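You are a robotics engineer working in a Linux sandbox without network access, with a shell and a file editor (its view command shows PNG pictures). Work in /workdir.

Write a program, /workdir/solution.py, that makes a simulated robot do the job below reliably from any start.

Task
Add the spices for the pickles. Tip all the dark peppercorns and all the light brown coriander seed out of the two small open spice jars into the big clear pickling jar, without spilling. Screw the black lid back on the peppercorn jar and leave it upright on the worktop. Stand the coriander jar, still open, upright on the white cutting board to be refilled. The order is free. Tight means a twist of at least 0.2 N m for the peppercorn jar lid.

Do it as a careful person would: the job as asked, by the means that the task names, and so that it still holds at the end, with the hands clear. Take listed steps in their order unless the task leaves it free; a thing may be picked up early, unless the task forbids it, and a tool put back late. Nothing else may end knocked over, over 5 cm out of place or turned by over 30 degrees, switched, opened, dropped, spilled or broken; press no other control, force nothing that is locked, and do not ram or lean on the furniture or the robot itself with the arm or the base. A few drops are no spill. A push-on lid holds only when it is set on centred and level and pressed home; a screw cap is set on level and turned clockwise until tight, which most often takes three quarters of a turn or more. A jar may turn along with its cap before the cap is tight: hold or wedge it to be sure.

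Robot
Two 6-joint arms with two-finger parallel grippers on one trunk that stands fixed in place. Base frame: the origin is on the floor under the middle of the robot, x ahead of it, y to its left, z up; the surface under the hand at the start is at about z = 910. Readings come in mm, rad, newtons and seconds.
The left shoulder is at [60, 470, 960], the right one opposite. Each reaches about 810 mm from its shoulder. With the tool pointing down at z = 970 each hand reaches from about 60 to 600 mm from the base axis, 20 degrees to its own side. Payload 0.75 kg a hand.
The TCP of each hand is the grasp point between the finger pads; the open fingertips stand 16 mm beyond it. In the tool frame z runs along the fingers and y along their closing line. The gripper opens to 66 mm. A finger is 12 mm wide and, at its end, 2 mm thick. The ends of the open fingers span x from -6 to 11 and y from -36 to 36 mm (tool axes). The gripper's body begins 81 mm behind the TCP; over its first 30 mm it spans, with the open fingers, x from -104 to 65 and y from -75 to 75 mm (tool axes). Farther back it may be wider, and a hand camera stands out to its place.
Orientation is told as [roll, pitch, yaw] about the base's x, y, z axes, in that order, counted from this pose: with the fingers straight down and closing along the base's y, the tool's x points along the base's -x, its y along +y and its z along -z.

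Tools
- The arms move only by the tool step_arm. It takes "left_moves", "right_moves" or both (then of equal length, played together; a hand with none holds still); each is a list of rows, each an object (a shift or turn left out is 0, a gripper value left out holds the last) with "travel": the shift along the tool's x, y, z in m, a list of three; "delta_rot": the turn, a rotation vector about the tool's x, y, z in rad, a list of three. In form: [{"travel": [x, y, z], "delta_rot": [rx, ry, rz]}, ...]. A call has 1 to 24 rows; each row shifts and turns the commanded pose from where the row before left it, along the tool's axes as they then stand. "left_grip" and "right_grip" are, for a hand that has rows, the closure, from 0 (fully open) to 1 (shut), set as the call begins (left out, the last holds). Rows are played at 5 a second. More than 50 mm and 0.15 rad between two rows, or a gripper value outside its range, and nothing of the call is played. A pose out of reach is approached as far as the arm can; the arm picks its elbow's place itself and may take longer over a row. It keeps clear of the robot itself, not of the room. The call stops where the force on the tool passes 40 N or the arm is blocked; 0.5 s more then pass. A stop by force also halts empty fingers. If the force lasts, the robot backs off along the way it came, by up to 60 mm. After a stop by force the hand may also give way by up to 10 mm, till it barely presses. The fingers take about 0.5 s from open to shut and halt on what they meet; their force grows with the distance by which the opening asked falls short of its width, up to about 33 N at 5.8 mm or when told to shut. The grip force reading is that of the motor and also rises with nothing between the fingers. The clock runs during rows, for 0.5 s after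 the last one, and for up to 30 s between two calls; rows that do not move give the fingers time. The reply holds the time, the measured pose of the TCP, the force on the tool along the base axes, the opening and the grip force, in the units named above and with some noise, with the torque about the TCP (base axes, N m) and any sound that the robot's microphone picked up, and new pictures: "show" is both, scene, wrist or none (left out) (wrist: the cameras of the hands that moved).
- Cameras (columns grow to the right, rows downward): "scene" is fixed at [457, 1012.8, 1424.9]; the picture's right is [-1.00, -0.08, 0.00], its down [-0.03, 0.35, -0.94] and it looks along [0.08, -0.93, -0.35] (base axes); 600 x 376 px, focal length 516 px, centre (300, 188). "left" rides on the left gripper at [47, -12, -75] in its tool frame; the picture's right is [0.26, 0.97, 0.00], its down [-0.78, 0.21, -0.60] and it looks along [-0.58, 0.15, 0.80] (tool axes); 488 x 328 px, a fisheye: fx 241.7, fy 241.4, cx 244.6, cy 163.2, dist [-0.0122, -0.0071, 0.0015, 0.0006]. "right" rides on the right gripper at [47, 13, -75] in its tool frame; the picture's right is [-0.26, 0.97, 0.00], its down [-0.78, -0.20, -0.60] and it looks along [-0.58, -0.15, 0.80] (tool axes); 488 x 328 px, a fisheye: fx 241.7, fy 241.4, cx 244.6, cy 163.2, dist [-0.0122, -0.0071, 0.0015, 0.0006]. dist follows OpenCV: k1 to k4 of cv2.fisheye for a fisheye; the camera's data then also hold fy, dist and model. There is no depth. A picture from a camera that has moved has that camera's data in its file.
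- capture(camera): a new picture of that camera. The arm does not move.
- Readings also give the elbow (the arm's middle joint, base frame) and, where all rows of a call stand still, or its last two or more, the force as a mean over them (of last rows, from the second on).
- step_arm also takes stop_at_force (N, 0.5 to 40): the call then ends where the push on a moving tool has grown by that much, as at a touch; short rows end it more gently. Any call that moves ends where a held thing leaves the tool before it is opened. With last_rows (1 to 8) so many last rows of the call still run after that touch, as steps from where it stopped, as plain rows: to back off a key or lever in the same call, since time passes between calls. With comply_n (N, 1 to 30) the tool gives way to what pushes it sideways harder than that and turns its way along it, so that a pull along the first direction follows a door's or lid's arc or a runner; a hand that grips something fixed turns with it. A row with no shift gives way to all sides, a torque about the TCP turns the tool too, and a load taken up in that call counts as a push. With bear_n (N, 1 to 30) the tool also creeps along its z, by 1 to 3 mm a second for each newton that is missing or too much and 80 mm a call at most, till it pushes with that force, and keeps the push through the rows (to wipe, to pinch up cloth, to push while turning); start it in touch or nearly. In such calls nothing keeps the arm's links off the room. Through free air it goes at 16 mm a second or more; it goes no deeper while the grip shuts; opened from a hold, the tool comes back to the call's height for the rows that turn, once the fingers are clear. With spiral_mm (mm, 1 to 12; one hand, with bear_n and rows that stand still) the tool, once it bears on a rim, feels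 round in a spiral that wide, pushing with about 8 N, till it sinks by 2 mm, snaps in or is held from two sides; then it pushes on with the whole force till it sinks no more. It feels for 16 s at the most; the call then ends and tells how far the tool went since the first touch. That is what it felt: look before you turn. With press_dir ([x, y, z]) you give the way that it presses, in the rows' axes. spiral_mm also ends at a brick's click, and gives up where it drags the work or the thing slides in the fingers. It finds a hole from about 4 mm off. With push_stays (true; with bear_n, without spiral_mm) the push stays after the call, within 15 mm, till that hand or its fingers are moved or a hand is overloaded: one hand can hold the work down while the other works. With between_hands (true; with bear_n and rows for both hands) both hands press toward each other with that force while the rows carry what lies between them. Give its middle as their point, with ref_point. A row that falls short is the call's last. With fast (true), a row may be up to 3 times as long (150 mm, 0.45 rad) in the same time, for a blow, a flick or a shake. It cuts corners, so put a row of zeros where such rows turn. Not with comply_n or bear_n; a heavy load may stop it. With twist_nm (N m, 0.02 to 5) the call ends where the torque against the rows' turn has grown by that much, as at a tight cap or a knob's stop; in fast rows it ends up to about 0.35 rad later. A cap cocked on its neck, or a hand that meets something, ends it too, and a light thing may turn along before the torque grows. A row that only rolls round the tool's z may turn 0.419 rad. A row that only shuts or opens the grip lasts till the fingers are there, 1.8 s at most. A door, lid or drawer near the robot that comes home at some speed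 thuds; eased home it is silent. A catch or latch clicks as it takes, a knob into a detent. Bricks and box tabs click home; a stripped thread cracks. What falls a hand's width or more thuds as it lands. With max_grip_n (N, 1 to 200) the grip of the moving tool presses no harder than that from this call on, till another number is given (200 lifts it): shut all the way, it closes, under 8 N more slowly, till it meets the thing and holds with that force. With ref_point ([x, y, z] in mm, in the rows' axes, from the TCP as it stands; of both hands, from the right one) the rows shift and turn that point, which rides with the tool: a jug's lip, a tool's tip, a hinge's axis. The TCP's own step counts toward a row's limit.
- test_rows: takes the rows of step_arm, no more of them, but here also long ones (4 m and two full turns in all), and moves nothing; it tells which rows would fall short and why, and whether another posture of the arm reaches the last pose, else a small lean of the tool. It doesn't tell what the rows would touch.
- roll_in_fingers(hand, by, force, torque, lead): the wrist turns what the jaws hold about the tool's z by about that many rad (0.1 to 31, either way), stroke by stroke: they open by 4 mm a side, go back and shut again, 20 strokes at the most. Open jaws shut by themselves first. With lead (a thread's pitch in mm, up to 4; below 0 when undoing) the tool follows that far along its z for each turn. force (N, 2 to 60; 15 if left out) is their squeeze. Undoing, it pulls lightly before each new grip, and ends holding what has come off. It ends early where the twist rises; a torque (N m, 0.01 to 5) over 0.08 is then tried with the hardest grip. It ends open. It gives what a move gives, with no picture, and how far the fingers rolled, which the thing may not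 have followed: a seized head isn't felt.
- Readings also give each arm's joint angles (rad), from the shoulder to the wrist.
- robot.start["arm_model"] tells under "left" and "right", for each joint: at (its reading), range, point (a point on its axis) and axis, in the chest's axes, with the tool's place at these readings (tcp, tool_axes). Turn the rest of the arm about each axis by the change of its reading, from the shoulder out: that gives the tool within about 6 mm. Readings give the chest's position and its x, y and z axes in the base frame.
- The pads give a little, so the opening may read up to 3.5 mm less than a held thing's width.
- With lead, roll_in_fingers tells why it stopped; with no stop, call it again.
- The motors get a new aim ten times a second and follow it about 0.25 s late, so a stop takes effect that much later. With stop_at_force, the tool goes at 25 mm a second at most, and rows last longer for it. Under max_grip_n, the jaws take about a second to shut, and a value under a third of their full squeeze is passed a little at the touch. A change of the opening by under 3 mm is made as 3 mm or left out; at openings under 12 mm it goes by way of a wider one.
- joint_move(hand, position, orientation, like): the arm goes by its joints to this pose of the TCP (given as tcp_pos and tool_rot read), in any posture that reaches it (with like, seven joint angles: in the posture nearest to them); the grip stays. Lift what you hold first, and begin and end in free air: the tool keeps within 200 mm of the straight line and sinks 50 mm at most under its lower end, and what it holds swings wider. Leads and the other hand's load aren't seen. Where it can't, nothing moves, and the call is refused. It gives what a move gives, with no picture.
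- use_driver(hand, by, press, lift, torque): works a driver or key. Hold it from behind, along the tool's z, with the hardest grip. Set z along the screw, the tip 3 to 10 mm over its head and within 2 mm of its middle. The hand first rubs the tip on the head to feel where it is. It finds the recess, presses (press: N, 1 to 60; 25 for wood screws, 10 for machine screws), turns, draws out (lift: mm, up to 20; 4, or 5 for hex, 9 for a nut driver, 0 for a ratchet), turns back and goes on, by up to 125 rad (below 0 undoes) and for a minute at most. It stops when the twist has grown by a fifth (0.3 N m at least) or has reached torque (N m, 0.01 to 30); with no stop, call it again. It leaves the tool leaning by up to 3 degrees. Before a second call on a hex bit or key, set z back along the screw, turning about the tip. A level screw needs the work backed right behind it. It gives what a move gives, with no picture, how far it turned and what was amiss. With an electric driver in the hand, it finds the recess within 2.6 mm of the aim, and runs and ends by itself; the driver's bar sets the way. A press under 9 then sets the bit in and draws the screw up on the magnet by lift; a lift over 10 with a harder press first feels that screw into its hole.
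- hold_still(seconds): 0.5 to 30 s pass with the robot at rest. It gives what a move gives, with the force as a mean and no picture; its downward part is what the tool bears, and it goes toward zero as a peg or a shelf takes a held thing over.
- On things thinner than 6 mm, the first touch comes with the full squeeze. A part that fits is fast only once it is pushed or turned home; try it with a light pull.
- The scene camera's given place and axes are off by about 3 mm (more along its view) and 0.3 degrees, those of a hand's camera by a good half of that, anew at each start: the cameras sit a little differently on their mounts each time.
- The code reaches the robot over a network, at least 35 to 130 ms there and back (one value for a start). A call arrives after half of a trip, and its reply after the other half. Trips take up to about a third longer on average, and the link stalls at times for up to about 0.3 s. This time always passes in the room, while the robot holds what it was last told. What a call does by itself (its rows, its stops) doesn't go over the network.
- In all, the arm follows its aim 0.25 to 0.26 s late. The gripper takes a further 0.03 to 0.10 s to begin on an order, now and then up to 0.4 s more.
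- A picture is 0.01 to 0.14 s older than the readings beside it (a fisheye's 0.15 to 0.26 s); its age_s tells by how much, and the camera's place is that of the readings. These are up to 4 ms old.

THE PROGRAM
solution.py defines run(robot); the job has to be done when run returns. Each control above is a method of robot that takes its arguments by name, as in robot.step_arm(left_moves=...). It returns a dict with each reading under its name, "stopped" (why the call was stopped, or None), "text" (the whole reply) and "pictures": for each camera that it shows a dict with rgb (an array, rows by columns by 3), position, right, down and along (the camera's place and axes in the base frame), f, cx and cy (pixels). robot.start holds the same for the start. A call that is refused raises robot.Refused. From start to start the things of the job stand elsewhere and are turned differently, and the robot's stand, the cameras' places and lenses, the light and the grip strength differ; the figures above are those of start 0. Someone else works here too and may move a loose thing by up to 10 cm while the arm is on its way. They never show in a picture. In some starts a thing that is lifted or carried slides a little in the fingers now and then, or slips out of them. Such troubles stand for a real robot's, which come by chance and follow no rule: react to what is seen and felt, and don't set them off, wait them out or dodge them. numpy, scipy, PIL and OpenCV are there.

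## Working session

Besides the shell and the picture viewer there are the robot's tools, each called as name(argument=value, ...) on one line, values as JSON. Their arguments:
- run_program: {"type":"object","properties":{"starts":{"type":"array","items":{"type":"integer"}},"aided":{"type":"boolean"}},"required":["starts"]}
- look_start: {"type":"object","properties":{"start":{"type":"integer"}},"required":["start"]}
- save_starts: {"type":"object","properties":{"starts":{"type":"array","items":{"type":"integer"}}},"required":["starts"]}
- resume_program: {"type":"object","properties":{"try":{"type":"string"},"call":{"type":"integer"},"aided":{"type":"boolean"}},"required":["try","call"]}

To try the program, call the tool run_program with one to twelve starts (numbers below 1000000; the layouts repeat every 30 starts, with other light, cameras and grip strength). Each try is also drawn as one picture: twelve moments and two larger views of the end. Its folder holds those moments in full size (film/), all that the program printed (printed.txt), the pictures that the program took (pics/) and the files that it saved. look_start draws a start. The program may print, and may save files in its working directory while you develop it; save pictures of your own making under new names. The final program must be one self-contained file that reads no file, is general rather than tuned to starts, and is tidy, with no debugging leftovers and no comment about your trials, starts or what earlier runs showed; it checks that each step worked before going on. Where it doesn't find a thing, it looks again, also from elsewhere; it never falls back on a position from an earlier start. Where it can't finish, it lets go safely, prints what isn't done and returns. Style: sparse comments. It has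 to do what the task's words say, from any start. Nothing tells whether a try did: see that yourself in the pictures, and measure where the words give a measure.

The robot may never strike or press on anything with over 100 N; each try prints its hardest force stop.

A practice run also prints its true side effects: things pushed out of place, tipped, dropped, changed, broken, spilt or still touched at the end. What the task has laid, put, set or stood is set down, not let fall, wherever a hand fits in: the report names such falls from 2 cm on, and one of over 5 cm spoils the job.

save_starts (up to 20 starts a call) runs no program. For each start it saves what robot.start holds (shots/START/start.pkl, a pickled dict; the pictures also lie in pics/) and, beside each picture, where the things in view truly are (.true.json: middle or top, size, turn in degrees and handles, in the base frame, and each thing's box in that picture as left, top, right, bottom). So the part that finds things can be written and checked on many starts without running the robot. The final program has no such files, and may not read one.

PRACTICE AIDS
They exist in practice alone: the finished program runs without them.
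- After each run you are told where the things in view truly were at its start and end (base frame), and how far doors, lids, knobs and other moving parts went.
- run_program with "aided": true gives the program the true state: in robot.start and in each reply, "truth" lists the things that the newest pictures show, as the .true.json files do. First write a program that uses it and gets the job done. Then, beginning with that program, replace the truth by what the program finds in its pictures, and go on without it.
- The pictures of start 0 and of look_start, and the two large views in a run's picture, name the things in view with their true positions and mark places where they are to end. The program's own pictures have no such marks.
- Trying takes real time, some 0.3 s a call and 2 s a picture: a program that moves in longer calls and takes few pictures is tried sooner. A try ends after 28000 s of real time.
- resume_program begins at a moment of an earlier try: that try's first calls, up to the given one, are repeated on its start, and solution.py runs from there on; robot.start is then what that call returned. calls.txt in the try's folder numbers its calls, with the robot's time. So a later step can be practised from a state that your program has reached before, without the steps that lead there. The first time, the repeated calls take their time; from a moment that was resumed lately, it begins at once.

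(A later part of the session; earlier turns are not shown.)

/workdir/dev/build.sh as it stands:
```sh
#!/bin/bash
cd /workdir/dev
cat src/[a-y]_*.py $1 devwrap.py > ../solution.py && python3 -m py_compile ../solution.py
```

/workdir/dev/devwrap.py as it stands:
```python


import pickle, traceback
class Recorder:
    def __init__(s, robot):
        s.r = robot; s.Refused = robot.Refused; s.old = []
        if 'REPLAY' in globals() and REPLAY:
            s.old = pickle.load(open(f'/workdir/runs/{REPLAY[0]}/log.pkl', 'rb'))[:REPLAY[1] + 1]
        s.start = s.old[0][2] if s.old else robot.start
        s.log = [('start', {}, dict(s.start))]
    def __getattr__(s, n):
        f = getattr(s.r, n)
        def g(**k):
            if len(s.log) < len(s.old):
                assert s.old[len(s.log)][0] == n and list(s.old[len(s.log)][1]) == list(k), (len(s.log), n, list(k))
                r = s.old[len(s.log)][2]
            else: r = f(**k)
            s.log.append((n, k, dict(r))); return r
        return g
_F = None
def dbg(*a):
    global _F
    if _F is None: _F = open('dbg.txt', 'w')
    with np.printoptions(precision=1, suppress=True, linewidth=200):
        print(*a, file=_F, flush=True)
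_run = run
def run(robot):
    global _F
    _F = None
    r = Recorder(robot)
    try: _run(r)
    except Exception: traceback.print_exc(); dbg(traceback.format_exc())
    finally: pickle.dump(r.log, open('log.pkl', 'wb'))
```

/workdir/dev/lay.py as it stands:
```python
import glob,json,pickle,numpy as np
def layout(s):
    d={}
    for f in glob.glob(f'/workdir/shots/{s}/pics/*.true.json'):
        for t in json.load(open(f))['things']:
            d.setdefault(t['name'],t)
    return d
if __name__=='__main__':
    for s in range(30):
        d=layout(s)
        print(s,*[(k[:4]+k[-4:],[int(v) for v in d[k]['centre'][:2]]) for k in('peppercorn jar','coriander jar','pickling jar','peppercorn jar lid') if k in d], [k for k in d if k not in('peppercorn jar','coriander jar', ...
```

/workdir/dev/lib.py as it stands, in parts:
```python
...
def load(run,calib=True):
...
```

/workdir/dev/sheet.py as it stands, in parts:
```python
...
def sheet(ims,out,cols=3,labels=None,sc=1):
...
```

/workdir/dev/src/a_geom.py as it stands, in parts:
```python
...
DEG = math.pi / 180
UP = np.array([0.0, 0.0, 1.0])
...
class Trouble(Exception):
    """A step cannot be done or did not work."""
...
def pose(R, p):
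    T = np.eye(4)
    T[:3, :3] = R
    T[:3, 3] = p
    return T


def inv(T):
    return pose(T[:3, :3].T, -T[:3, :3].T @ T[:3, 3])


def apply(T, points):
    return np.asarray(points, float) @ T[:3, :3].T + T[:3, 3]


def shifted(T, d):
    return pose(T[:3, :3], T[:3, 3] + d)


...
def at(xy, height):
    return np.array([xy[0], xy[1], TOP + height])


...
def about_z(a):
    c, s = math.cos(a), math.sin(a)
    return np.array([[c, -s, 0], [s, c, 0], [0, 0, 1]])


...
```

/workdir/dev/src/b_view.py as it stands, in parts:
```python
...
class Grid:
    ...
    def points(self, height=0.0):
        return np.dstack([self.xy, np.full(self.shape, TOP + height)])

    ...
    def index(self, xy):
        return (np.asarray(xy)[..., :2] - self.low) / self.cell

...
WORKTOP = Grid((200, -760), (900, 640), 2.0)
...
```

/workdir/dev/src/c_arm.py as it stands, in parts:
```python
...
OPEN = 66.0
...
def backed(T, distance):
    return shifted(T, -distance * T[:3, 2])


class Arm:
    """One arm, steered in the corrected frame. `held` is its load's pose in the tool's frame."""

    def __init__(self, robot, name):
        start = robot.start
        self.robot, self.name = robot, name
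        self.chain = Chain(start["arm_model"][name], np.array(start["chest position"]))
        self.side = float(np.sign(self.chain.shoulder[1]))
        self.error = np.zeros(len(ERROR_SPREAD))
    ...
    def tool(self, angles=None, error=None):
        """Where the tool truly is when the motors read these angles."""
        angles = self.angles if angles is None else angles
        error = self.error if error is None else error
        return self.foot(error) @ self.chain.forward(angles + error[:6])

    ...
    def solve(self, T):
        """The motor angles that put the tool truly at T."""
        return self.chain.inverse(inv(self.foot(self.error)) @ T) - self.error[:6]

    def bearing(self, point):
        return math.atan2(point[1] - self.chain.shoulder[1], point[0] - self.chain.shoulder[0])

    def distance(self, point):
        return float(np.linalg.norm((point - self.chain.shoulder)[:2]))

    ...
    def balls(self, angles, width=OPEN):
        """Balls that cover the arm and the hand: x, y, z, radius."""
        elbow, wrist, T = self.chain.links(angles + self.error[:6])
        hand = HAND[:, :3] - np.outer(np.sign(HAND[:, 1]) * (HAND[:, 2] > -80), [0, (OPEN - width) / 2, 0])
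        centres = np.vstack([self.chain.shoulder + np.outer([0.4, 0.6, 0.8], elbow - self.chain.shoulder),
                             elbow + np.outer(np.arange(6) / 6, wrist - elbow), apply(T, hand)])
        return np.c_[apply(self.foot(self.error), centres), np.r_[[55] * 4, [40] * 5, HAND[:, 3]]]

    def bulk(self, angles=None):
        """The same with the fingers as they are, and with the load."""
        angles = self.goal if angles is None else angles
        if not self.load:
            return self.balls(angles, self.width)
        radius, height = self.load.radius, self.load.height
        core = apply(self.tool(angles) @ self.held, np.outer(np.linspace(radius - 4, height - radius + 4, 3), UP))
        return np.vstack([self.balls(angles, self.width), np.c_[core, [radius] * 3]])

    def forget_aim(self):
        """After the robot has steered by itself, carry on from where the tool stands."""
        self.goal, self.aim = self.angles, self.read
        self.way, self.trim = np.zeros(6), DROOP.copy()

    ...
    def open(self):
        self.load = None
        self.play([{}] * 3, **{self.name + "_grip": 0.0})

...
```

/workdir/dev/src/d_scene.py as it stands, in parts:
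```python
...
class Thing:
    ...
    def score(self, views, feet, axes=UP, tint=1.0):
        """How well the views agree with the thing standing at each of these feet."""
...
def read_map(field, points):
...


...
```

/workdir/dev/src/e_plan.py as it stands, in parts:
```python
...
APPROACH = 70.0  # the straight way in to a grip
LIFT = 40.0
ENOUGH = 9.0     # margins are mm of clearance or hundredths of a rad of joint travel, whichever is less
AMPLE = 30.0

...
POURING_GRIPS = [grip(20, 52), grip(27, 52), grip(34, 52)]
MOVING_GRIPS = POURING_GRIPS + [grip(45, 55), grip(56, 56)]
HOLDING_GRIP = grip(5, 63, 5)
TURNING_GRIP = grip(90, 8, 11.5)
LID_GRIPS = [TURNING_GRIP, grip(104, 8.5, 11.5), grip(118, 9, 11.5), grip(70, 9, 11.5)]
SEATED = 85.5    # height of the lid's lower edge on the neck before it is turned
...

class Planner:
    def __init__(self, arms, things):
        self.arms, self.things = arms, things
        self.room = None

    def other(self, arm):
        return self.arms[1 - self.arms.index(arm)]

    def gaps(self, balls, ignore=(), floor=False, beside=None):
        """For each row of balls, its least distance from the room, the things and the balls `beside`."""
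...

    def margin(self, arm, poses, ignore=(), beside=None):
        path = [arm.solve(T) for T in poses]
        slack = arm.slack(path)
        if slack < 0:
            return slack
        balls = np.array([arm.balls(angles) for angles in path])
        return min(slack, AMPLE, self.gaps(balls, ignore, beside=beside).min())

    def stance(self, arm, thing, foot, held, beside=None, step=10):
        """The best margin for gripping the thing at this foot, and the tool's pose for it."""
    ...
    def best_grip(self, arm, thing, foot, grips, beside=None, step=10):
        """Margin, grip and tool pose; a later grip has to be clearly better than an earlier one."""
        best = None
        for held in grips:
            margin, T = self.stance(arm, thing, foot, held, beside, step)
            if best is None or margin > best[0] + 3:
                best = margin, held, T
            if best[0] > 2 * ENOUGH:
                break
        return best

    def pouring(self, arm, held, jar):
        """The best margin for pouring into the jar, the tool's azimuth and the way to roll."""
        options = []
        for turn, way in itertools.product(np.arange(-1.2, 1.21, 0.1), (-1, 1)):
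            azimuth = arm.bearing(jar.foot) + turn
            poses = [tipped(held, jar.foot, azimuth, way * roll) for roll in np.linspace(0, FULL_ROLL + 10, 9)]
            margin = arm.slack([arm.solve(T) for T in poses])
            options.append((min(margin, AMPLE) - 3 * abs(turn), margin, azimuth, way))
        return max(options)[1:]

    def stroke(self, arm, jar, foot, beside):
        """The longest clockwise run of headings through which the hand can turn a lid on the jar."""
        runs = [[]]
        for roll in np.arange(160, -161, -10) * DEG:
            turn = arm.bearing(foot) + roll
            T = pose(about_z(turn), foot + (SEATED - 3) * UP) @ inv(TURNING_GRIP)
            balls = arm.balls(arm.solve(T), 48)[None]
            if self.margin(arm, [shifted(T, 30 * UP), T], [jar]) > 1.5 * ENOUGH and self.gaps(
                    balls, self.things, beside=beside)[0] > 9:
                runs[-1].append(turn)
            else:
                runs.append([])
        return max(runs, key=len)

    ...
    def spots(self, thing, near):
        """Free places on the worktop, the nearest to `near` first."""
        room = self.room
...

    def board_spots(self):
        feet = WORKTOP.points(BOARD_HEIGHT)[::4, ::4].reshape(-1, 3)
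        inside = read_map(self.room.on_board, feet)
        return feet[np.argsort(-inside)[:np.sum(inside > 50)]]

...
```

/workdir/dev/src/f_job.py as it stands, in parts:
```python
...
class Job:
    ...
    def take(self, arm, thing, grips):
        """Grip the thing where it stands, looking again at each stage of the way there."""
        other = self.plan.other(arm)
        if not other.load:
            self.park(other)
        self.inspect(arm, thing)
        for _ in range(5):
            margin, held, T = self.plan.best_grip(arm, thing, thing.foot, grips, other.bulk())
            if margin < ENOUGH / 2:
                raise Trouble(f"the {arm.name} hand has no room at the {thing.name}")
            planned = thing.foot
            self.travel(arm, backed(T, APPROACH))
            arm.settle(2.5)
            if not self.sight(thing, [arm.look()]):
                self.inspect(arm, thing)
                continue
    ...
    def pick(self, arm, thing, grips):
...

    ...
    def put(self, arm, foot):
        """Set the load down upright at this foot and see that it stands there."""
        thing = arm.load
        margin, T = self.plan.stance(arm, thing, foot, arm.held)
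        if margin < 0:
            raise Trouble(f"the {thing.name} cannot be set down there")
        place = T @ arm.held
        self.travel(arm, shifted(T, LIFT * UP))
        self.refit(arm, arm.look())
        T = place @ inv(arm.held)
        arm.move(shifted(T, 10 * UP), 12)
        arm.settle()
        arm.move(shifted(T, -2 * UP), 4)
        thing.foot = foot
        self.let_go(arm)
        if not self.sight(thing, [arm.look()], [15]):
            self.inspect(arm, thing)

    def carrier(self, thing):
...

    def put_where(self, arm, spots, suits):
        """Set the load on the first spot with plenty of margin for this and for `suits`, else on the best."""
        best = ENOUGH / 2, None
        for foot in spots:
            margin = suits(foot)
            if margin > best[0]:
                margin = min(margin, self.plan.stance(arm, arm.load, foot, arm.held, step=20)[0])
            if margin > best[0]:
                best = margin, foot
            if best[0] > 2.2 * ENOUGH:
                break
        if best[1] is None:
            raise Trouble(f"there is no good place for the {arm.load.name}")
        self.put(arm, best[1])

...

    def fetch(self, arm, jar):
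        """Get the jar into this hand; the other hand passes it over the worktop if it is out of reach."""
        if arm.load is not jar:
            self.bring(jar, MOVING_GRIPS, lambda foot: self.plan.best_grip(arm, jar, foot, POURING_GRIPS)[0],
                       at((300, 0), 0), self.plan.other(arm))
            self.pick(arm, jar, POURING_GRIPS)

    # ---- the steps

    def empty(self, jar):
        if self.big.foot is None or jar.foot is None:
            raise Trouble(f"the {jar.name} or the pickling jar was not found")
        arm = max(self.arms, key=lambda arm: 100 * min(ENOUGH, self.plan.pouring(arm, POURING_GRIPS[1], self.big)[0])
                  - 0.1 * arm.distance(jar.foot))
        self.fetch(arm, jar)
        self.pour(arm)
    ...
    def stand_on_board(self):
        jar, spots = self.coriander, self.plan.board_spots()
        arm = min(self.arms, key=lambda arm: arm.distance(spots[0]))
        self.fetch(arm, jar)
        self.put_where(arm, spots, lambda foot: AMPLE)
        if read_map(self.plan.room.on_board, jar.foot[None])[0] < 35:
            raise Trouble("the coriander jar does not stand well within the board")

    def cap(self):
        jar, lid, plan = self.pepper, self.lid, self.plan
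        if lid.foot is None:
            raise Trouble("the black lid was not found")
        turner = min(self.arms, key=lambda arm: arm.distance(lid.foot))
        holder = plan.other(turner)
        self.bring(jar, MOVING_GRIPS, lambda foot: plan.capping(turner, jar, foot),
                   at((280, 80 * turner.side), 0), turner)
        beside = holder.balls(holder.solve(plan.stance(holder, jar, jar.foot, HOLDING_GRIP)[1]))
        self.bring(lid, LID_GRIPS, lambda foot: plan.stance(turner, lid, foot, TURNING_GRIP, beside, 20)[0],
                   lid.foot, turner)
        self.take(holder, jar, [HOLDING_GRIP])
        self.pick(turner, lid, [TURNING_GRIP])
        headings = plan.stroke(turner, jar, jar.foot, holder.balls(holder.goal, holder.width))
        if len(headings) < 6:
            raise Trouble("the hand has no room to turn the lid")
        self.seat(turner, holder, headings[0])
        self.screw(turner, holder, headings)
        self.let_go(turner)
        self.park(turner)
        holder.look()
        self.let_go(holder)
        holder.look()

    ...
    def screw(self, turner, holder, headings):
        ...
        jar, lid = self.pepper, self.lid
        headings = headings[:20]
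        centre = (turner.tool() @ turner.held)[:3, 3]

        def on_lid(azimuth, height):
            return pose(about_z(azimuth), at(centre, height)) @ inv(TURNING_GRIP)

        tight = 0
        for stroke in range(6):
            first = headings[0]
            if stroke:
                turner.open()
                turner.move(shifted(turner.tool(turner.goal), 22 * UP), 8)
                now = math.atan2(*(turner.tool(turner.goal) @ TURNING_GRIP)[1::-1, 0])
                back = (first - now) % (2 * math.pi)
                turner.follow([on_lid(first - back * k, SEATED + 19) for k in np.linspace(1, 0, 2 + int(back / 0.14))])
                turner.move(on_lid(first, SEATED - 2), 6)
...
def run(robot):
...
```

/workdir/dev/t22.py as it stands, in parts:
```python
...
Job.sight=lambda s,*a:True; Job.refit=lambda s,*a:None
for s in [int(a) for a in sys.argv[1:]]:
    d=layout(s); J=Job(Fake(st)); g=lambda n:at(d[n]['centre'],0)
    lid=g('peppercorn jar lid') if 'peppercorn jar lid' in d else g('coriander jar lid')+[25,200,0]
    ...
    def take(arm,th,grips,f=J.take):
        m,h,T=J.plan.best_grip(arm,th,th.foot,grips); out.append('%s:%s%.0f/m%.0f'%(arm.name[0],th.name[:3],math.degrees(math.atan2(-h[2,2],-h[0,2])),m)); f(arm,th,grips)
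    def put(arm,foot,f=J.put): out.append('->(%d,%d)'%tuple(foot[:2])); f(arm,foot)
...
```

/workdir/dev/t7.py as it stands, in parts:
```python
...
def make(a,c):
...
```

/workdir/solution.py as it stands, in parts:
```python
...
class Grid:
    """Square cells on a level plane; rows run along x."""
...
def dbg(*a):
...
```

```bash
cd /workdir/dev; python3 - <<'E'
s=open('t22.py').read()
s=s.replace('''for s in [int(a) for a in sys.argv[1:]]:
    d=layout(s)''','''def make(s):
    d=layout(s)''').replace("    out=[]\n","    return J\nfor s in [int(a) for a in sys.argv[1:]]:\n    J=make(s); out=[]\n")
open('t22.py','w').write(s)
E
cat > t23.py <<'E'
exec(open('t22.py').read().split('for s in [int')[0])
ims=[]
for s in (4,5,8,16,19,6,26,23):
    J=make(s); P=J.plan; l,r=J.arms; jar=J.pepper; J.coriander.foot=None; lid=J.lid.foot; J.lid.foot=None
    im=np.full((420,640,3),255,np.uint8); px=lambda f:(int(450-f[1]),int(620-f[0]))
    for f in P.spots(jar,at((300,80),0)):
        if f[0]>520 or not -150<f[1]<420: continue
        m,T=P.stance(r,jar,f,HOLDING_GRIP,step=15)
        n=len(P.stroke(l,jar,f,r.balls(r.solve(T),46))) if m>0 else 0
        c=(0,170,0) if m>20 and n>=19 else (0,200,220) if m>9 and n>=10 else (0,0,255) if m<=9 else (255,0,0)
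        cv2.circle(im,px(f),6,c,-1)
    for f,rr in((J.big.foot,80),(lid,20),(J.things[4].foot,20)): cv2.circle(im,px(f),rr,(0,0,0),2)
    ims.append(im)
sheet(ims,'/workdir/pics/s.png',4,(4,5,8,16,19,6,26,23),0.6)
E
python3 t23.py | head -40
```

```text
(no output)
```

View /workdir/pics/s.png

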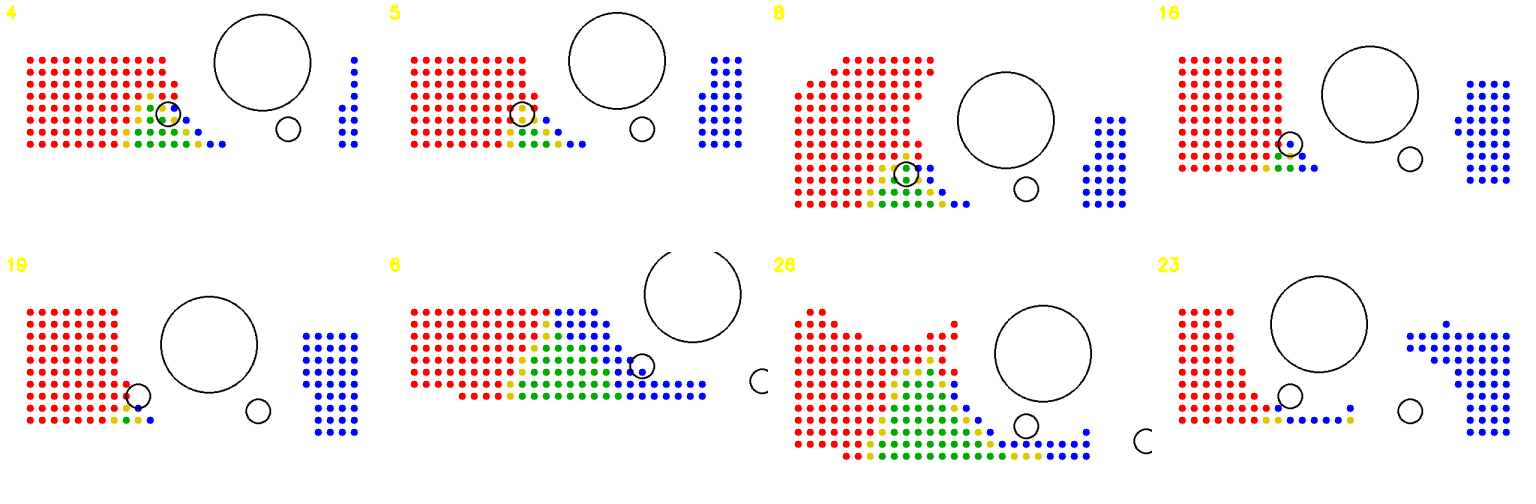

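```bash
cd /workdir/dev; python3 - <<'E'
s=open('src/e_plan.py').read()
s=s.replace('''class Planner:''','''def stack(thing, T):
    """Balls that cover a thing with its foot at the pose T."""
    core = np.outer(np.linspace(thing.radius - 4, thing.height - thing.radius + 4, 3), UP)
    return np.c_[apply(T, core), [thing.radius] * 3]


def choose(spots, *ratings):
    """The first spot that all ratings give a good margin, else the best one; and that margin."""
    best = None, 0.0
    for foot in spots:
        margin = AMPLE
        for rating in ratings:
            if margin > best[1]:
                margin = min(margin, rating(foot))
        if margin > best[1]:
            best = foot, margin
        if margin > GOOD:
            break
    return best


class Planner:''').replace("AMPLE = 30.0","GOOD = 18.0\nAMPLE = 30.0")
i=s.index('def stack'); j=s.index('def choose'); stack=s[i:j]; s=s[:i]+s[j:]
i=s.index('    def margin(self'); j=s.index('    def pouring')
s=s[:i]+'''    def margin(self, arm, poses, ignore=(), beside=None, width=OPEN):
        path = [arm.solve(T) for T in poses]
        slack = arm.slack(path)
        if slack < 0:
            return slack - AMPLE
        balls = np.array([arm.balls(angles, width) for angles in path])
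        return min(slack, AMPLE, self.gaps(balls, ignore, beside=beside).min())

    def stance(self, arm, foot, held, ignore, beside=None):
        """The best margin for this grip of a thing at this foot, and the tool's pose for it."""
        options = []
        for turn in np.arange(-180, 180, 10) * DEG:
            T = pose(about_z(arm.bearing(foot) + turn), foot) @ inv(held)
            margin = self.margin(arm, [backed(T, APPROACH), T, shifted(T, LIFT * UP)], ignore, beside)
            options.append((margin - abs(turn), margin, T))
        return max(options, key=lambda option: option[0])[1:]

    def best_grip(self, arm, foot, grips, ignore, beside=None):
        """Margin, grip and tool pose; a later grip has to be clearly better than an earlier one."""
        best = None
        for held in grips:
            margin, T = self.stance(arm, foot, held, ignore, beside)
            if best is None or margin > best[0] + 3:
                best = margin, held, T
            if best[0] > GOOD:
                break
        return best

'''+s[j:]
i=s.index('    def stroke(self'); j=s.index('    def board_spots')
s=s[:i]+'''    def stroke(self, arm, foot, ignore, holder):
        """The longest clockwise run of headings through which the hand can turn a lid on a jar at this foot."""
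        runs = [[]]
        for roll in np.arange(160, -161, -10) * DEG:
            turn = arm.bearing(foot) + roll
            T = pose(about_z(turn), foot + (SEATED - 3) * UP) @ inv(TURNING_GRIP)
            if self.margin(arm, [shifted(T, 30 * UP), T], ignore, holder, 48) > ENOUGH:
                runs[-1].append(turn)
            else:
                runs.append([])
        return max(runs, key=len)

    def capping(self, turner, foot, ignore):
        """The margin for one hand to hold a jar at this foot while the other turns its lid."""
        holder = self.other(turner)
        margin, T = self.stance(holder, foot, HOLDING_GRIP, ignore)
        if margin < ENOUGH:
            return margin
        return min(margin, 1.5 * (len(self.stroke(turner, foot, ignore, holder.balls(holder.solve(T), 46))) - 1))

    def spots(self, thing, near, ignore=()):
        """Free places on the worktop, the nearest to `near` first."""
        feet = WORKTOP.points()[::8, ::8].reshape(-1, 3)
        free = (read_map(self.room.to_edge, feet) > 45) & (read_map(self.room.to_board, feet) > 50)
        free &= self.gaps(np.c_[feet, np.full(len(feet), thing.radius)][:, None], [thing, *ignore]) > 35
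        return sorted(feet[free], key=lambda foot: np.linalg.norm(foot - near))[:500]

'''+s[j:]
s=s.replace("2 * ENOUGH","GOOD")
open('src/e_plan.py','w').write(s)
s=open('src/c_arm.py').read()
s=s.replace("class Arm:",stack+"class Arm:")
i=s.index("        if not self.load:\n            return self.balls"); j=s.index("    def forget_aim")
s=s[:i]+'''        balls = self.balls(angles, self.width)
        return np.vstack([balls, stack(self.load, self.tool(angles) @ self.held)]) if self.load else balls

'''+s[j:]
open('src/c_arm.py','w').write(s)
s=open('src/f_job.py').read()
s=s.replace("self.plan.best_grip(arm, thing, thing.foot, grips, other.bulk())","self.plan.best_grip(arm, thing.foot, grips, [thing], other.bulk())")
s=s.replace("self.plan.stance(arm, thing, foot, arm.held)","self.plan.stance(arm, foot, arm.held, [thing])")
i=s.index('    def put_where'); j=s.index('    # ---- the steps')
s=s[:i]+'''    def put_where(self, arm, spots, *ratings):
        foot, margin = choose(spots, lambda foot: self.plan.stance(arm, foot, arm.held, [arm.load])[0], *ratings)
        if margin < ENOUGH / 2:
            raise Trouble(f"there is no good place for the {arm.load.name}")
        self.put(arm, foot)

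    def bring(self, thing, grips, rating, near, first):
        """Unless the thing's place has a fair rating, move it to such a place, close to `near`."""
        arm = self.carrier(thing)
        if not arm:
            if rating(thing.foot) >= ENOUGH:
                return
            arm = max((first, self.plan.other(first)),
                      key=lambda arm: min(ENOUGH, self.plan.best_grip(arm, thing.foot, grips, [thing])[0]))
            self.pick(arm, thing, grips)
        self.put_where(arm, self.plan.spots(thing, near), rating)

    def fetch(self, arm, jar):
        """Get the jar into this hand; the other hand passes it over the worktop if it is out of reach."""
        if arm.load is not jar:
            self.bring(jar, MOVING_GRIPS, lambda foot: self.plan.best_grip(arm, foot, POURING_GRIPS, [jar])[0],
                       at((300, 0), 0), self.plan.other(arm))
            self.pick(arm, jar, POURING_GRIPS)

'''+s[j:]
s=s.replace("self.put_where(arm, spots, lambda foot: AMPLE)","self.put_where(arm, spots)")
i=s.index('    def cap(self'); j=s.index("        self.take(holder, jar")
s=s[:i]+'''    def arrange(self, turner, holder):
        """Stand the peppercorn jar where both hands can work on it, and the lid where it can be gripped level."""
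        jar, lid, plan = self.pepper, self.lid, self.plan
        both = [jar, lid]

        def capping(foot):
            return plan.capping(turner, foot, both)

        def leaves_lid(foot):
            return plan.best_grip(turner, lid.foot, LID_GRIPS, both, stack(jar, pose(np.eye(3), foot)))[0]

        front = at((280, 100 * turner.side), 0)
        site, margin = choose(plan.spots(jar, front), capping, leaves_lid)
        if margin < 1.5 * ENOUGH:
            site, margin = choose(plan.spots(jar, front, [lid]), capping)
            if margin < ENOUGH:
                raise Trouble("there is no place where both hands can work on the peppercorn jar")
            self.bring(jar, MOVING_GRIPS, leaves_lid, site + [0, 150 * turner.side, 0], turner)
        elif self.carrier(jar):
            self.bring(jar, MOVING_GRIPS, lambda foot: min(capping(foot), leaves_lid(foot)), site, turner)
        if capping(jar.foot) >= ENOUGH:
            site = jar.foot
        hold = holder.solve(plan.stance(holder, site, HOLDING_GRIP, both)[1])
        beside = np.vstack([holder.balls(hold), stack(jar, pose(np.eye(3), site))])
        self.bring(lid, LID_GRIPS, lambda foot: plan.stance(turner, foot, TURNING_GRIP, [lid], beside)[0],
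                   lid.foot, turner)
        self.bring(jar, MOVING_GRIPS, lambda foot: plan.capping(turner, foot, [jar]), site, turner)

    def cap(self):
        jar, lid, plan = self.pepper, self.lid, self.plan
        turner = min(self.arms, key=lambda arm: arm.distance(lid.foot))
        holder = plan.other(turner)
        self.arrange(turner, holder)
'''+s[j:]
s=s.replace("plan.stroke(turner, jar, jar.foot, holder","plan.stroke(turner, jar.foot, [jar], holder").replace("for stroke in range(6)","for stroke in range(12)")
open('src/f_job.py','w').write(s)
E
sed -i "s/J.plan.best_grip(arm,th,th.foot,grips)/J.plan.best_grip(arm,th.foot,grips,[th],J.plan.other(arm).bulk())/" t22.py
(python3 t22.py $(seq 0 14) > /tmp/a 2>&1 & python3 t22.py $(seq 15 29) >/tmp/b 2>&1; wait; cat /tmp/a /tmp/b) | head -40
```

```text
0 cpu2 t208 r:cor20/m30 ->(656,-416) l:pep20/m30 ->(312,104) l:bla118/m30 ->(360,200) r:pep5/m30 l:bla90/m28 stroke22
1 cpu5 t218 r:cor20/m30 ->(600,-464) l:pep20/m30 ->(328,232) l:bla118/m17 ->(440,184) r:pep5/m27 l:bla90/m28 stroke23
2 cpu1 t195 r:cor20/m30 ->(656,-416) l:pep20/m30 ->(312,104) r:pep5/m20 l:bla90/m13 stroke22
3 cpu4 t216 r:cor20/m30 ->(632,-472) l:pep20/m30 ->(328,232) l:bla104/m18 ->(424,184) r:pep5/m27 l:bla90/m22 stroke23
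4 cpu17 t192 r:cor20/m30 ->(704,-416) l:pep20/m30 ->(376,104) r:pep5/m14 l:bla90/m19 stroke13
5 cpu1 t191 r:cor20/m30 ->(696,-368) l:pep20/m30 ->(376,152) r:pep5/m12 l:bla90/m21 stroke14
6 cpu2 t220 r:cor20/m30 ->(696,-568) r:pep20/m30 ->(376,136) l:bla104/m4 ->(472,120) r:pep5/m30 l:bla90/m25 stroke24
7 cpu1 t206 r:cor20/m30 ->(656,-416) l:pep20/m30 ->(312,120) l:bla104/m25 ->(392,184) r:pep5/m30 l:bla90/m27 stroke22
8 cpu1 t187 r:cor20/m30 ->(592,-368) l:pep20/m30 ->(264,136) r:pep5/m21 l:bla90/m30 stroke22
9 cpu29 t184 r:cor20/m30 ->(600,-416) l:pep20/m30 ->(264,120) r:pep5/m20 l:bla90/m10 stroke12
10 cpu2 t271 r:cor20/m30 ->(360,-8) l:cor20/m23 ->(360,-8) r:cor20/m27 ->(680,-472) l:pep20/m30 ->(376,56) l:bla118/m28 ->(424,152) r:pep5/m30 l:bla90/m23 stroke23
11 cpu2 t210 r:cor20/m30 ->(600,-464) l:pep20/m30 ->(264,72) l:bla104/m23 ->(344,136) r:pep5/m30 l:bla90/m27 stroke21
12 cpu2 t215 r:cor20/m30 ->(656,-416) l:pep20/m30 ->(312,104) l:bla104/m22 ->(376,200) r:pep5/m30 l:bla90/m25 stroke22
13 cpu1 t197 r:cor20/m30 ->(600,-464) l:pep20/m30 ->(264,72) r:pep5/m20 l:bla90/m16 stroke21
14 cpu2 t258 l:cor20/m16 ->(312,40) r:cor27/m20 ->(656,-416) l:pep20/m30 ->(312,88) l:bla118/m23 ->(344,200) r:pep5/m30 l:bla90/m25 stroke22
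15 cpu1 t198 r:cor20/m30 ->(600,-464) l:pep20/m30 ->(264,72) r:pep5/m20 l:bla90/m17 stroke21
16 cpu29 t184 r:cor20/m30 ->(640,-368) l:pep20/m30 ->(312,168) r:pep5/m20 l:bla90/m13 stroke13
17 cpu1 t194 r:cor20/m30 ->(656,-416) l:pep20/m30 ->(312,104) r:pep5/m20 l:bla90/m28 stroke22
18 cpu31 t217 r:cor20/m30 ->(680,-472) l:pep20/m30 ->(376,232) l:bla118/m20 ->(488,200) r:pep5/m17 l:bla90/m21 stroke24
19 cpu29 t202 r:cor20/m30 ->(640,-368) l:pep20/m30 ->(312,168) l:bla104/m24 ->(376,248) r:pep5/m30 l:bla90/m27 stroke12
20 cpu1 t193 r:cor20/m30 ->(600,-464) l:pep20/m30 ->(264,72) r:pep5/m20 l:bla90/m21 stroke21
21 cpu2 t221 r:cor20/m30 ->(600,-464) l:pep20/m30 ->(280,184) l:bla90/m14 ->(376,168) r:pep5/m30 l:bla90/m25 stroke22
22 cpu3 t227 r:cor20/m30 ->(600,-464) l:pep20/m30 ->(264,-8) l:bla118/m28 ->(296,152) r:pep5/m30 l:bla90/m25 stroke21
23 cpu0 t5 r:cor45/m0 !!the right hand has no room at the coriander jar take<pick<bring<fetch<empty<do
24 cpu1 t197 r:cor20/m30 ->(600,-464) l:pep20/m30 ->(264,72) r:pep5/m20 l:bla90/m16 stroke21
25 cpu2 t211 r:cor20/m30 ->(632,-472) l:pep20/m30 ->(312,72) l:bla118/m27 ->(376,152) r:pep5/m30 l:bla90/m24 stroke22
26 cpu3 t226 r:cor20/m30 ->(592,-568) l:pep20/m30 ->(280,136) l:bla118/m25 ->(376,152) r:pep5/m30 l:bla90/m26 stroke22
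27 cpu1 t194 r:cor20/m14 ->(680,-472) l:pep20/m30 ->(376,56) r:pep5/m15 l:bla90/m22 stroke14
28 cpu1 t14 l:cor20/m15 !!the left arm has no clear way travel<pour<empty<do
29 cpu1 t194 r:cor20/m30 ->(600,-464) l:pep20/m30 ->(264,72) r:pep5/m20 l:bla90/m21 stroke21
```

```bash
cd /workdir/dev
./build.sh trace.py
```

```text
(no output)
```

run_program(starts=[3,8,0], aided=true)

```text
start 3: the program ran to its end; ended at 87 s after 40 calls; force stops 0; side effects: none; picture: runs/016_start3/film.png
truly, at the start (base frame, mm): peppercorn jar middle [410.0, 227.0, 956.0], turned 93.0 degrees; pickling jar middle [472.0, 14.0, 1005.0], turned 79.0 degrees; coriander jar middle [465.0, -210.0, 956.0], turned 103.0 degrees; cutting board top [699.0, -360.0, 920.0], turned -90.0 degrees; pickling cucumber middle [610.0, -337.0, 934.0], turned -132.0 degrees; pickling cucumber middle [586.0, -239.0, 935.0], turned -112.0 degrees; top drawer middle [509.0, 428.0, 784.0], slid to 0.0 (shut 0.0, open 475.0); peppercorn jar lid middle [380.0, 120.0, 917.0], turned -90.0 degrees; pickling cucumber middle [617.0, -255.0, 934.0], turned -113.0 degrees; jar lid middle [650.0, 340.0, 916.0], turned -90.0 degrees
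truly, at the end (base frame, mm): peppercorn jar middle [410.0, 227.0, 956.0], turned 93.0 degrees; pickling jar middle [472.0, 14.0, 1005.0], turned 79.0 degrees; coriander jar middle [465.0, -210.0, 956.0], turned 103.0 degrees; cutting board top [699.0, -360.0, 920.0], turned -90.0 degrees; pickling cucumber middle [610.0, -337.0, 934.0], turned -132.0 degrees; pickling cucumber middle [586.0, -239.0, 935.0], turned -112.0 degrees; peppercorn jar lid middle [380.0, 120.0, 917.0], turned -90.0 degrees; pickling cucumber middle [617.0, -255.0, 934.0], turned -113.0 degrees; jar lid middle [650.0, 340.0, 916.0], turned -90.0 degrees
truly, parts that move: top drawer slides from 0 (shut) to 475 (open) mm: 0 at the start, 0 to 0 on the way, 0 at the end; kitchen scale tare button slides from 0 (shut) to 2 (open) mm: -0 at the start, -0 to -0 on the way, -0 at the end
Traceback (most recent call last):
  File "solution.py", line 1299, in run
    try: _run(r)
         ~~~~^^^
  File "solution.py", line 1236, in run
    Job(robot).do()
    ~~~~~~~~~~~~~^^
  File "solution.py", line 1226, in do
    self.survey()
    ~~~~~~~~~~~^^
  File "solution.py", line 1253, in g
    r=f(s,*a,**k)
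  File "solution.py", line 909, in survey
    foot, score = self.search(thing, views, Grid((200, -700), (760, 600), 4.0))
                  ~~~~~~~~~~~^^^^^^^^^^^^^^^^^^^^^^^^^^^^^^^^^^^^^^^^^^^^^^^^^^
  File "solution.py", line 1253, in g
    r=f(s,*a,**k)
  File "solution.py", line 922, in search
    foot = start = feet[np.argmax(thing.score(views, feet))]
                                  ~~~~~~~~~~~^^^^^^^^^^^^^
  File "solution.py", line 569, in score
    use = view.sample(view.gray, middles[:, None])[1][:, 0] & (far < 650)
          ~~~~~~~~~~~^^^^^^^^^^^^^^^^^^^^^^^^^^^^^
  File "solution.py", line 186, in sample
    return (cv2.remap(image, pixels, None, cv2.INTER_LINEAR),
            ~~~~~~~~~^^^^^^^^^^^^^^^^^^^^^^^^^^^^^^^^^^^^^^^
cv2.error: OpenCV(4.12.0) /io/opencv/modules/imgproc/src/imgwarp.cpp:1713: error: (-215:Assertion failed) dst.cols < SHRT_MAX && dst.rows < SHRT_MAX && src.cols < SHRT_MAX && src.rows < SHRT_MAX in function 'remap'

start 8: the program ran to its end; ended at 89 s after 40 calls; force stops 0; side effects: none; picture: runs/016_start8/film.png
truly, at the start (base frame, mm): peppercorn jar middle [435.0, 218.0, 956.0], turned -70.0 degrees; pickling jar middle [420.0, 54.0, 1005.0], turned -177.0 degrees; coriander jar middle [377.0, -95.0, 956.0], turned 158.0 degrees; peppercorn jar lid middle [330.0, 220.0, 917.0], turned -90.0 degrees; jar lid middle [600.0, 440.0, 916.0], turned -90.0 degrees; kitchen scale tare button middle [574.0, 665.0, 929.0], slid to -0.0 (shut 0.0, open 2.0); pickling cucumber middle [560.0, -237.0, 934.0], turned -132.0 degrees
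truly, at the end (base frame, mm): peppercorn jar middle [435.0, 218.0, 956.0], turned -70.0 degrees; pickling jar middle [420.0, 54.0, 1005.0], turned -177.0 degrees; coriander jar middle [377.0, -95.0, 956.0], turned 158.0 degrees; cutting board top [649.0, -260.0, 920.0], turned -90.0 degrees; peppercorn jar lid middle [330.0, 220.0, 917.0], turned -90.0 degrees; jar lid middle [600.0, 440.0, 916.0], turned -90.0 degrees; kitchen scale tare button middle [574.0, 665.0, 929.0], slid to -0.0 (shut 0.0, open 2.0); pickling cucumber middle [560.0, -237.0, 934.0], turned -132.0 degrees
truly, parts that move: kitchen scale tare button slides from 0 (shut) to 2 (open) mm: -0 at the start, -0 to -0 on the way, -0 at the end; wall cupboard light button slides from 0 (shut) to 2 (open) mm: -0 at the start, -0 to -0 on the way, -0 at the end; top drawer slides from 0 (shut) to 475 (open) mm: 0 at the start, 0 to 0 on the way, 0 at the end
Traceback (most recent call last):
  File "solution.py", line 1299, in run
    try: _run(r)
         ~~~~^^^
  File "solution.py", line 1236, in run
    Job(robot).do()
    ~~~~~~~~~~~~~^^
  File "solution.py", line 1226, in do
    self.survey()
    ~~~~~~~~~~~^^
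  File "solution.py", line 1253, in g
    r=f(s,*a,**k)
  File "solution.py", line 909, in survey
    foot, score = self.search(thing, views, Grid((200, -700), (760, 600), 4.0))
                  ~~~~~~~~~~~^^^^^^^^^^^^^^^^^^^^^^^^^^^^^^^^^^^^^^^^^^^^^^^^^^
  File "solution.py", line 1253, in g
    r=f(s,*a,**k)
  File "solution.py", line 922, in search
    foot = start = feet[np.argmax(thing.score(views, feet))]
                                  ~~~~~~~~~~~^^^^^^^^^^^^^
  File "solution.py", line 569, in score
    use = view.sample(view.gray, middles[:, None])[1][:, 0] & (far < 650)
          ~~~~~~~~~~~^^^^^^^^^^^^^^^^^^^^^^^^^^^^^
  File "solution.py", line 186, in sample
    return (cv2.remap(image, pixels, None, cv2.INTER_LINEAR),
            ~~~~~~~~~^^^^^^^^^^^^^^^^^^^^^^^^^^^^^^^^^^^^^^^
cv2.error: OpenCV(4.12.0) /io/opencv/modules/imgproc/src/imgwarp.cpp:1713: error: (-215:Assertion failed) dst.cols < SHRT_MAX && dst.rows < SHRT_MAX && src.cols < SHRT_MAX && src.rows < SHRT_MAX in function 'remap'

start 0: the program ran to its end; ended at 86 s after 40 calls; force stops 0; side effects: none; picture: runs/016_start0/film.png
truly, at the start (base frame, mm): peppercorn jar middle [492.0, 271.0, 956.0], turned 98.0 degrees; pickling jar middle [494.0, 95.0, 1005.0], turned -160.0 degrees; coriander jar middle [398.0, -175.0, 956.0], turned -99.0 degrees; peppercorn jar lid middle [380.0, 170.0, 917.0], turned -90.0 degrees; pickling cucumber middle [610.0, -287.0, 934.0], turned -132.0 degrees; top drawer middle [509.0, 478.0, 784.0], slid to 0.0 (shut 0.0, open 475.0); jar lid middle [650.0, 390.0, 916.0], turned -90.0 degrees
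truly, at the end (base frame, mm): peppercorn jar middle [492.0, 271.0, 956.0], turned 98.0 degrees; pickling jar middle [494.0, 95.0, 1005.0], turned -160.0 degrees; coriander jar middle [398.0, -175.0, 956.0], turned -99.0 degrees; cutting board top [699.0, -310.0, 920.0], turned -90.0 degrees; peppercorn jar lid middle [380.0, 170.0, 917.0], turned -90.0 degrees; kitchen scale tare button middle [624.0, 615.0, 929.0], slid to -0.0 (shut 0.0, open 2.0); pickling cucumber middle [610.0, -287.0, 934.0], turned -132.0 degrees; jar lid middle [650.0, 390.0, 916.0], turned -90.0 degrees
truly, parts that move: top drawer slides from 0 (shut) to 475 (open) mm: 0 at the start, 0 to 0 on the way, 0 at the end; kitchen scale tare button slides from 0 (shut) to 2 (open) mm: -0 at the start, -0 to -0 on the way, -0 at the end
Traceback (most recent call last):
  File "solution.py", line 1299, in run
    try: _run(r)
         ~~~~^^^
  File "solution.py", line 1236, in run
    Job(robot).do()
    ~~~~~~~~~~~~~^^
  File "solution.py", line 1226, in do
    self.survey()
    ~~~~~~~~~~~^^
  File "solution.py", line 1253, in g
    r=f(s,*a,**k)
  File "solution.py", line 909, in survey
    foot, score = self.search(thing, views, Grid((200, -700), (760, 600), 4.0))
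                  ~~~~~~~~~~~^^^^^^^^^^^^^^^^^^^^^^^^^^^^^^^^^^^^^^^^^^^^^^^^^^
  File "solution.py", line 1253, in g
    r=f(s,*a,**k)
  File "solution.py", line 922, in search
    foot = start = feet[np.argmax(thing.score(views, feet))]
                                  ~~~~~~~~~~~^^^^^^^^^^^^^
  File "solution.py", line 569, in score
    use = view.sample(view.gray, middles[:, None])[1][:, 0] & (far < 650)
          ~~~~~~~~~~~^^^^^^^^^^^^^^^^^^^^^^^^^^^^^
  File "solution.py", line 186, in sample
    return (cv2.remap(image, pixels, None, cv2.INTER_LINEAR),
            ~~~~~~~~~^^^^^^^^^^^^^^^^^^^^^^^^^^^^^^^^^^^^^^^
cv2.error: OpenCV(4.12.0) /io/opencv/modules/imgproc/src/imgwarp.cpp:1713: error: (-215:Assertion failed) dst.cols < SHRT_MAX && dst.rows < SHRT_MAX && src.cols < SHRT_MAX && src.rows < SHRT_MAX in function 'remap'
```

```bash
cd /workdir/dev; python3 - <<'E'
s=open('src/f_job.py').read()
s=s.replace("        foot = start = feet[np.argmax(thing.score(views, feet))]\n","        scores = np.concatenate([thing.score(views, part) for part in np.array_split(feet, 1 + len(feet) // 8000)])\n        foot = start = feet[np.argmax(scores)]\n")
s=s.replace("Grid((200, -700), (760, 600), 4.0)","Grid((200, -680), (760, 560), 4.0)")
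open('src/f_job.py','w').write(s)
E
cat > replay.py <<'E'
# replays a log through ../solution.py until it diverges or ends
import sys,pickle,os,time
os.makedirs('/tmp/rp',exist_ok=True); os.chdir('/tmp/rp'); exec(open('/workdir/solution.py').read())
class R:
    Refused=KeyError
    def __getattr__(s,n): raise SystemExit('end of log') if n=='x' else AttributeError(n)
    def step_arm(s,**k): raise SystemExit('end of log')
REPLAY=(sys.argv[1],9999); t0=time.time()
try: run(R())
finally: print('cpu',time.time()-t0)
E
./build.sh trace.py; python3 replay.py 016_start3 2>&1 | tail -5; cat /tmp/rp/dbg.txt | head -20
```

```text
cpu 23.231378078460693
end of log
0 0s > survey
40 87s    search pickling jar 18 140 0.22 [473.7  13.5 910. ] err [ 1.7 -0.5] 
40 87s    search black lid 18 140 0.43 [381.5 120.4 910. ] err [1.5 0.4] 
40 87s    search coriander jar 18 140 0.21 [ 465.9 -211.3  910. ] err [ 0.9 -1.3] 
40 87s    search peppercorn jar 18 140 0.22 [412.  228.4 910. ] err [2.  1.4] 
40 87s    search green lid 18 140 0.37 [354.9 -80.  910. ] err [-0.1  0. ] 
40 87s > empty coriander jar
40 87s > take right coriander jar 
40 87s > park left
40 87s > inspect right coriander jar
```

run_program(starts=[3,8], aided=true)

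```text
start 3: the program ran to its end; ended at 151 s after 72 calls; force stops 0; side effects: none; picture: runs/017_start3/film.png
truly, at the start (base frame, mm): peppercorn jar middle [410.0, 227.0, 956.0], turned 93.0 degrees; pickling jar middle [472.0, 14.0, 1005.0], turned 79.0 degrees; coriander jar middle [465.0, -210.0, 956.0], turned 103.0 degrees; cutting board top [699.0, -360.0, 920.0], turned -90.0 degrees; pickling cucumber middle [610.0, -337.0, 934.0], turned -132.0 degrees; pickling cucumber middle [586.0, -239.0, 935.0], turned -112.0 degrees; top drawer middle [509.0, 428.0, 784.0], slid to 0.0 (shut 0.0, open 475.0); peppercorn jar lid middle [380.0, 120.0, 917.0], turned -90.0 degrees; pickling cucumber middle [617.0, -255.0, 934.0], turned -113.0 degrees; jar lid middle [650.0, 340.0, 916.0], turned -90.0 degrees
truly, at the end (base frame, mm): peppercorn jar middle [410.0, 227.0, 956.0], turned 93.0 degrees; pickling jar middle [472.0, 14.0, 1005.0], turned 79.0 degrees; coriander jar middle [465.0, -210.0, 956.0], turned 103.0 degrees; cutting board top [699.0, -360.0, 920.0], turned -90.0 degrees; pickling cucumber middle [586.0, -239.0, 935.0], turned -112.0 degrees; coriander jar lid middle [355.0, -80.0, 917.0], turned -90.0 degrees; pickling cucumber middle [617.0, -255.0, 934.0], turned -113.0 degrees; pickling cucumber middle [610.0, -337.0, 934.0], turned -132.0 degrees; paper towel middle [663.0, -106.0, 910.0], its own corners [[561.0, -38.0, 910.0], [547.0, -147.0, 910.0], [765.0, -173.0, 910.0], [779.0, -64.0, 910.0]], 100% lying open; pickling cucumber middle [709.0, -313.0, 936.0], turned 173.0 degrees; paper towel roll middle [691.0, -131.0, 945.0], turned 177.0 degrees; pickling cucumber middle [723.0, -275.0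, 936.0], turned 166.0 degrees; cutting board middle [699.0, -379.0, 915.0], turned -89.0 degrees; pickling cucumber middle [711.0, -361.0, 935.0], turned -174.0 degrees; pickling cucumber middle [739.0, -224.0, 935.0], turned -178.0 degrees; peppercorn jar lid middle [380.0, 120.0, 917.0], turned -90.0 degrees
truly, parts that move: top drawer slides from 0 (shut) to 475 (open) mm: 0 at the start, 0 to 0 on the way, 0 at the end; kitchen scale tare button slides from 0 (shut) to 2 (open) mm: -0 at the start, -0 to -0 on the way, -0 at the end
Traceback (most recent call last):
  File "solution.py", line 1300, in run
    try: _run(r)
         ~~~~^^^
  File "solution.py", line 1237, in run
    Job(robot).do()
    ~~~~~~~~~~~~~^^
  File "solution.py", line 1228, in do
    self.empty(self.coriander)
    ~~~~~~~~~~^^^^^^^^^^^^^^^^
  File "solution.py", line 1254, in g
    r=f(s,*a,**k)
  File "solution.py", line 1065, in empty
    self.fetch(arm, jar)
    ~~~~~~~~~~^^^^^^^^^^
  File "solution.py", line 1056, in fetch
    self.pick(arm, jar, POURING_GRIPS)
    ~~~~~~~~~^^^^^^^^^^^^^^^^^^^^^^^^^
  File "solution.py", line 1006, in pick
    self.take(arm, thing, grips)
    ~~~~~~~~~^^^^^^^^^^^^^^^^^^^
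  File "solution.py", line 1254, in g
    r=f(s,*a,**k)
  File "solution.py", line 1003, in take
    raise Trouble(f"the {thing.name} could not be gripped")
<run_path>.Trouble: the coriander jar could not be gripped

start 8: the program ran to its end; ended at 169 s after 84 calls; force stops 0; side effects: none; picture: runs/017_start8/film.png
truly, at the start (base frame, mm): peppercorn jar middle [435.0, 218.0, 956.0], turned -70.0 degrees; pickling jar middle [420.0, 54.0, 1005.0], turned -177.0 degrees; coriander jar middle [377.0, -95.0, 956.0], turned 158.0 degrees; peppercorn jar lid middle [330.0, 220.0, 917.0], turned -90.0 degrees; jar lid middle [600.0, 440.0, 916.0], turned -90.0 degrees; kitchen scale tare button middle [574.0, 665.0, 929.0], slid to -0.0 (shut 0.0, open 2.0); pickling cucumber middle [560.0, -237.0, 934.0], turned -132.0 degrees
truly, at the end (base frame, mm): peppercorn jar middle [435.0, 218.0, 956.0], turned -70.0 degrees; pickling jar middle [420.0, 54.0, 1005.0], turned -177.0 degrees; coriander jar middle [377.0, -95.0, 956.0], turned 158.0 degrees; cutting board top [649.0, -260.0, 920.0], turned -90.0 degrees; coriander jar lid middle [305.0, 20.0, 917.0], turned -90.0 degrees; pickling cucumber middle [536.0, -139.0, 935.0], turned -112.0 degrees; pickling cucumber middle [567.0, -155.0, 934.0], turned -113.0 degrees; pickling cucumber middle [560.0, -237.0, 934.0], turned -132.0 degrees; paper towel middle [613.0, -6.0, 910.0], its own corners [[511.0, 62.0, 910.0], [497.0, -47.0, 910.0], [715.0, -73.0, 910.0], [729.0, 36.0, 910.0]], 100% lying open; paper towel roll middle [641.0, -31.0, 945.0], turned 177.0 degrees; peppercorn jar lid middle [330.0, 220.0, 917.0], turned -90.0 degrees; pickling cucumber middle [659.0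, -213.0, 936.0], turned 173.0 degrees; pickling cucumber middle [673.0, -175.0, 936.0], turned 166.0 degrees; cutting board middle [649.0, -279.0, 915.0], turned -89.0 degrees; pickling cucumber middle [661.0, -261.0, 935.0], turned -174.0 degrees; pickling cucumber middle [689.0, -124.0, 935.0], turned -178.0 degrees
truly, parts that move: kitchen scale tare button slides from 0 (shut) to 2 (open) mm: -0 at the start, -0 to -0 on the way, -0 at the end; wall cupboard light button slides from 0 (shut) to 2 (open) mm: -0 at the start, -0 to -0 on the way, -0 at the end; top drawer slides from 0 (shut) to 475 (open) mm: 0 at the start, 0 to 0 on the way, 0 at the end
Traceback (most recent call last):
  File "solution.py", line 1300, in run
    try: _run(r)
         ~~~~^^^
  File "solution.py", line 1237, in run
    Job(robot).do()
    ~~~~~~~~~~~~~^^
  File "solution.py", line 1228, in do
    self.empty(self.coriander)
    ~~~~~~~~~~^^^^^^^^^^^^^^^^
  File "solution.py", line 1254, in g
    r=f(s,*a,**k)
  File "solution.py", line 1065, in empty
    self.fetch(arm, jar)
    ~~~~~~~~~~^^^^^^^^^^
  File "solution.py", line 1056, in fetch
    self.pick(arm, jar, POURING_GRIPS)
    ~~~~~~~~~^^^^^^^^^^^^^^^^^^^^^^^^^
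  File "solution.py", line 1006, in pick
    self.take(arm, thing, grips)
    ~~~~~~~~~^^^^^^^^^^^^^^^^^^^
  File "solution.py", line 1254, in g
    r=f(s,*a,**k)
  File "solution.py", line 1003, in take
    raise Trouble(f"the {thing.name} could not be gripped")
<run_path>.Trouble: the coriander jar could not be gripped
```

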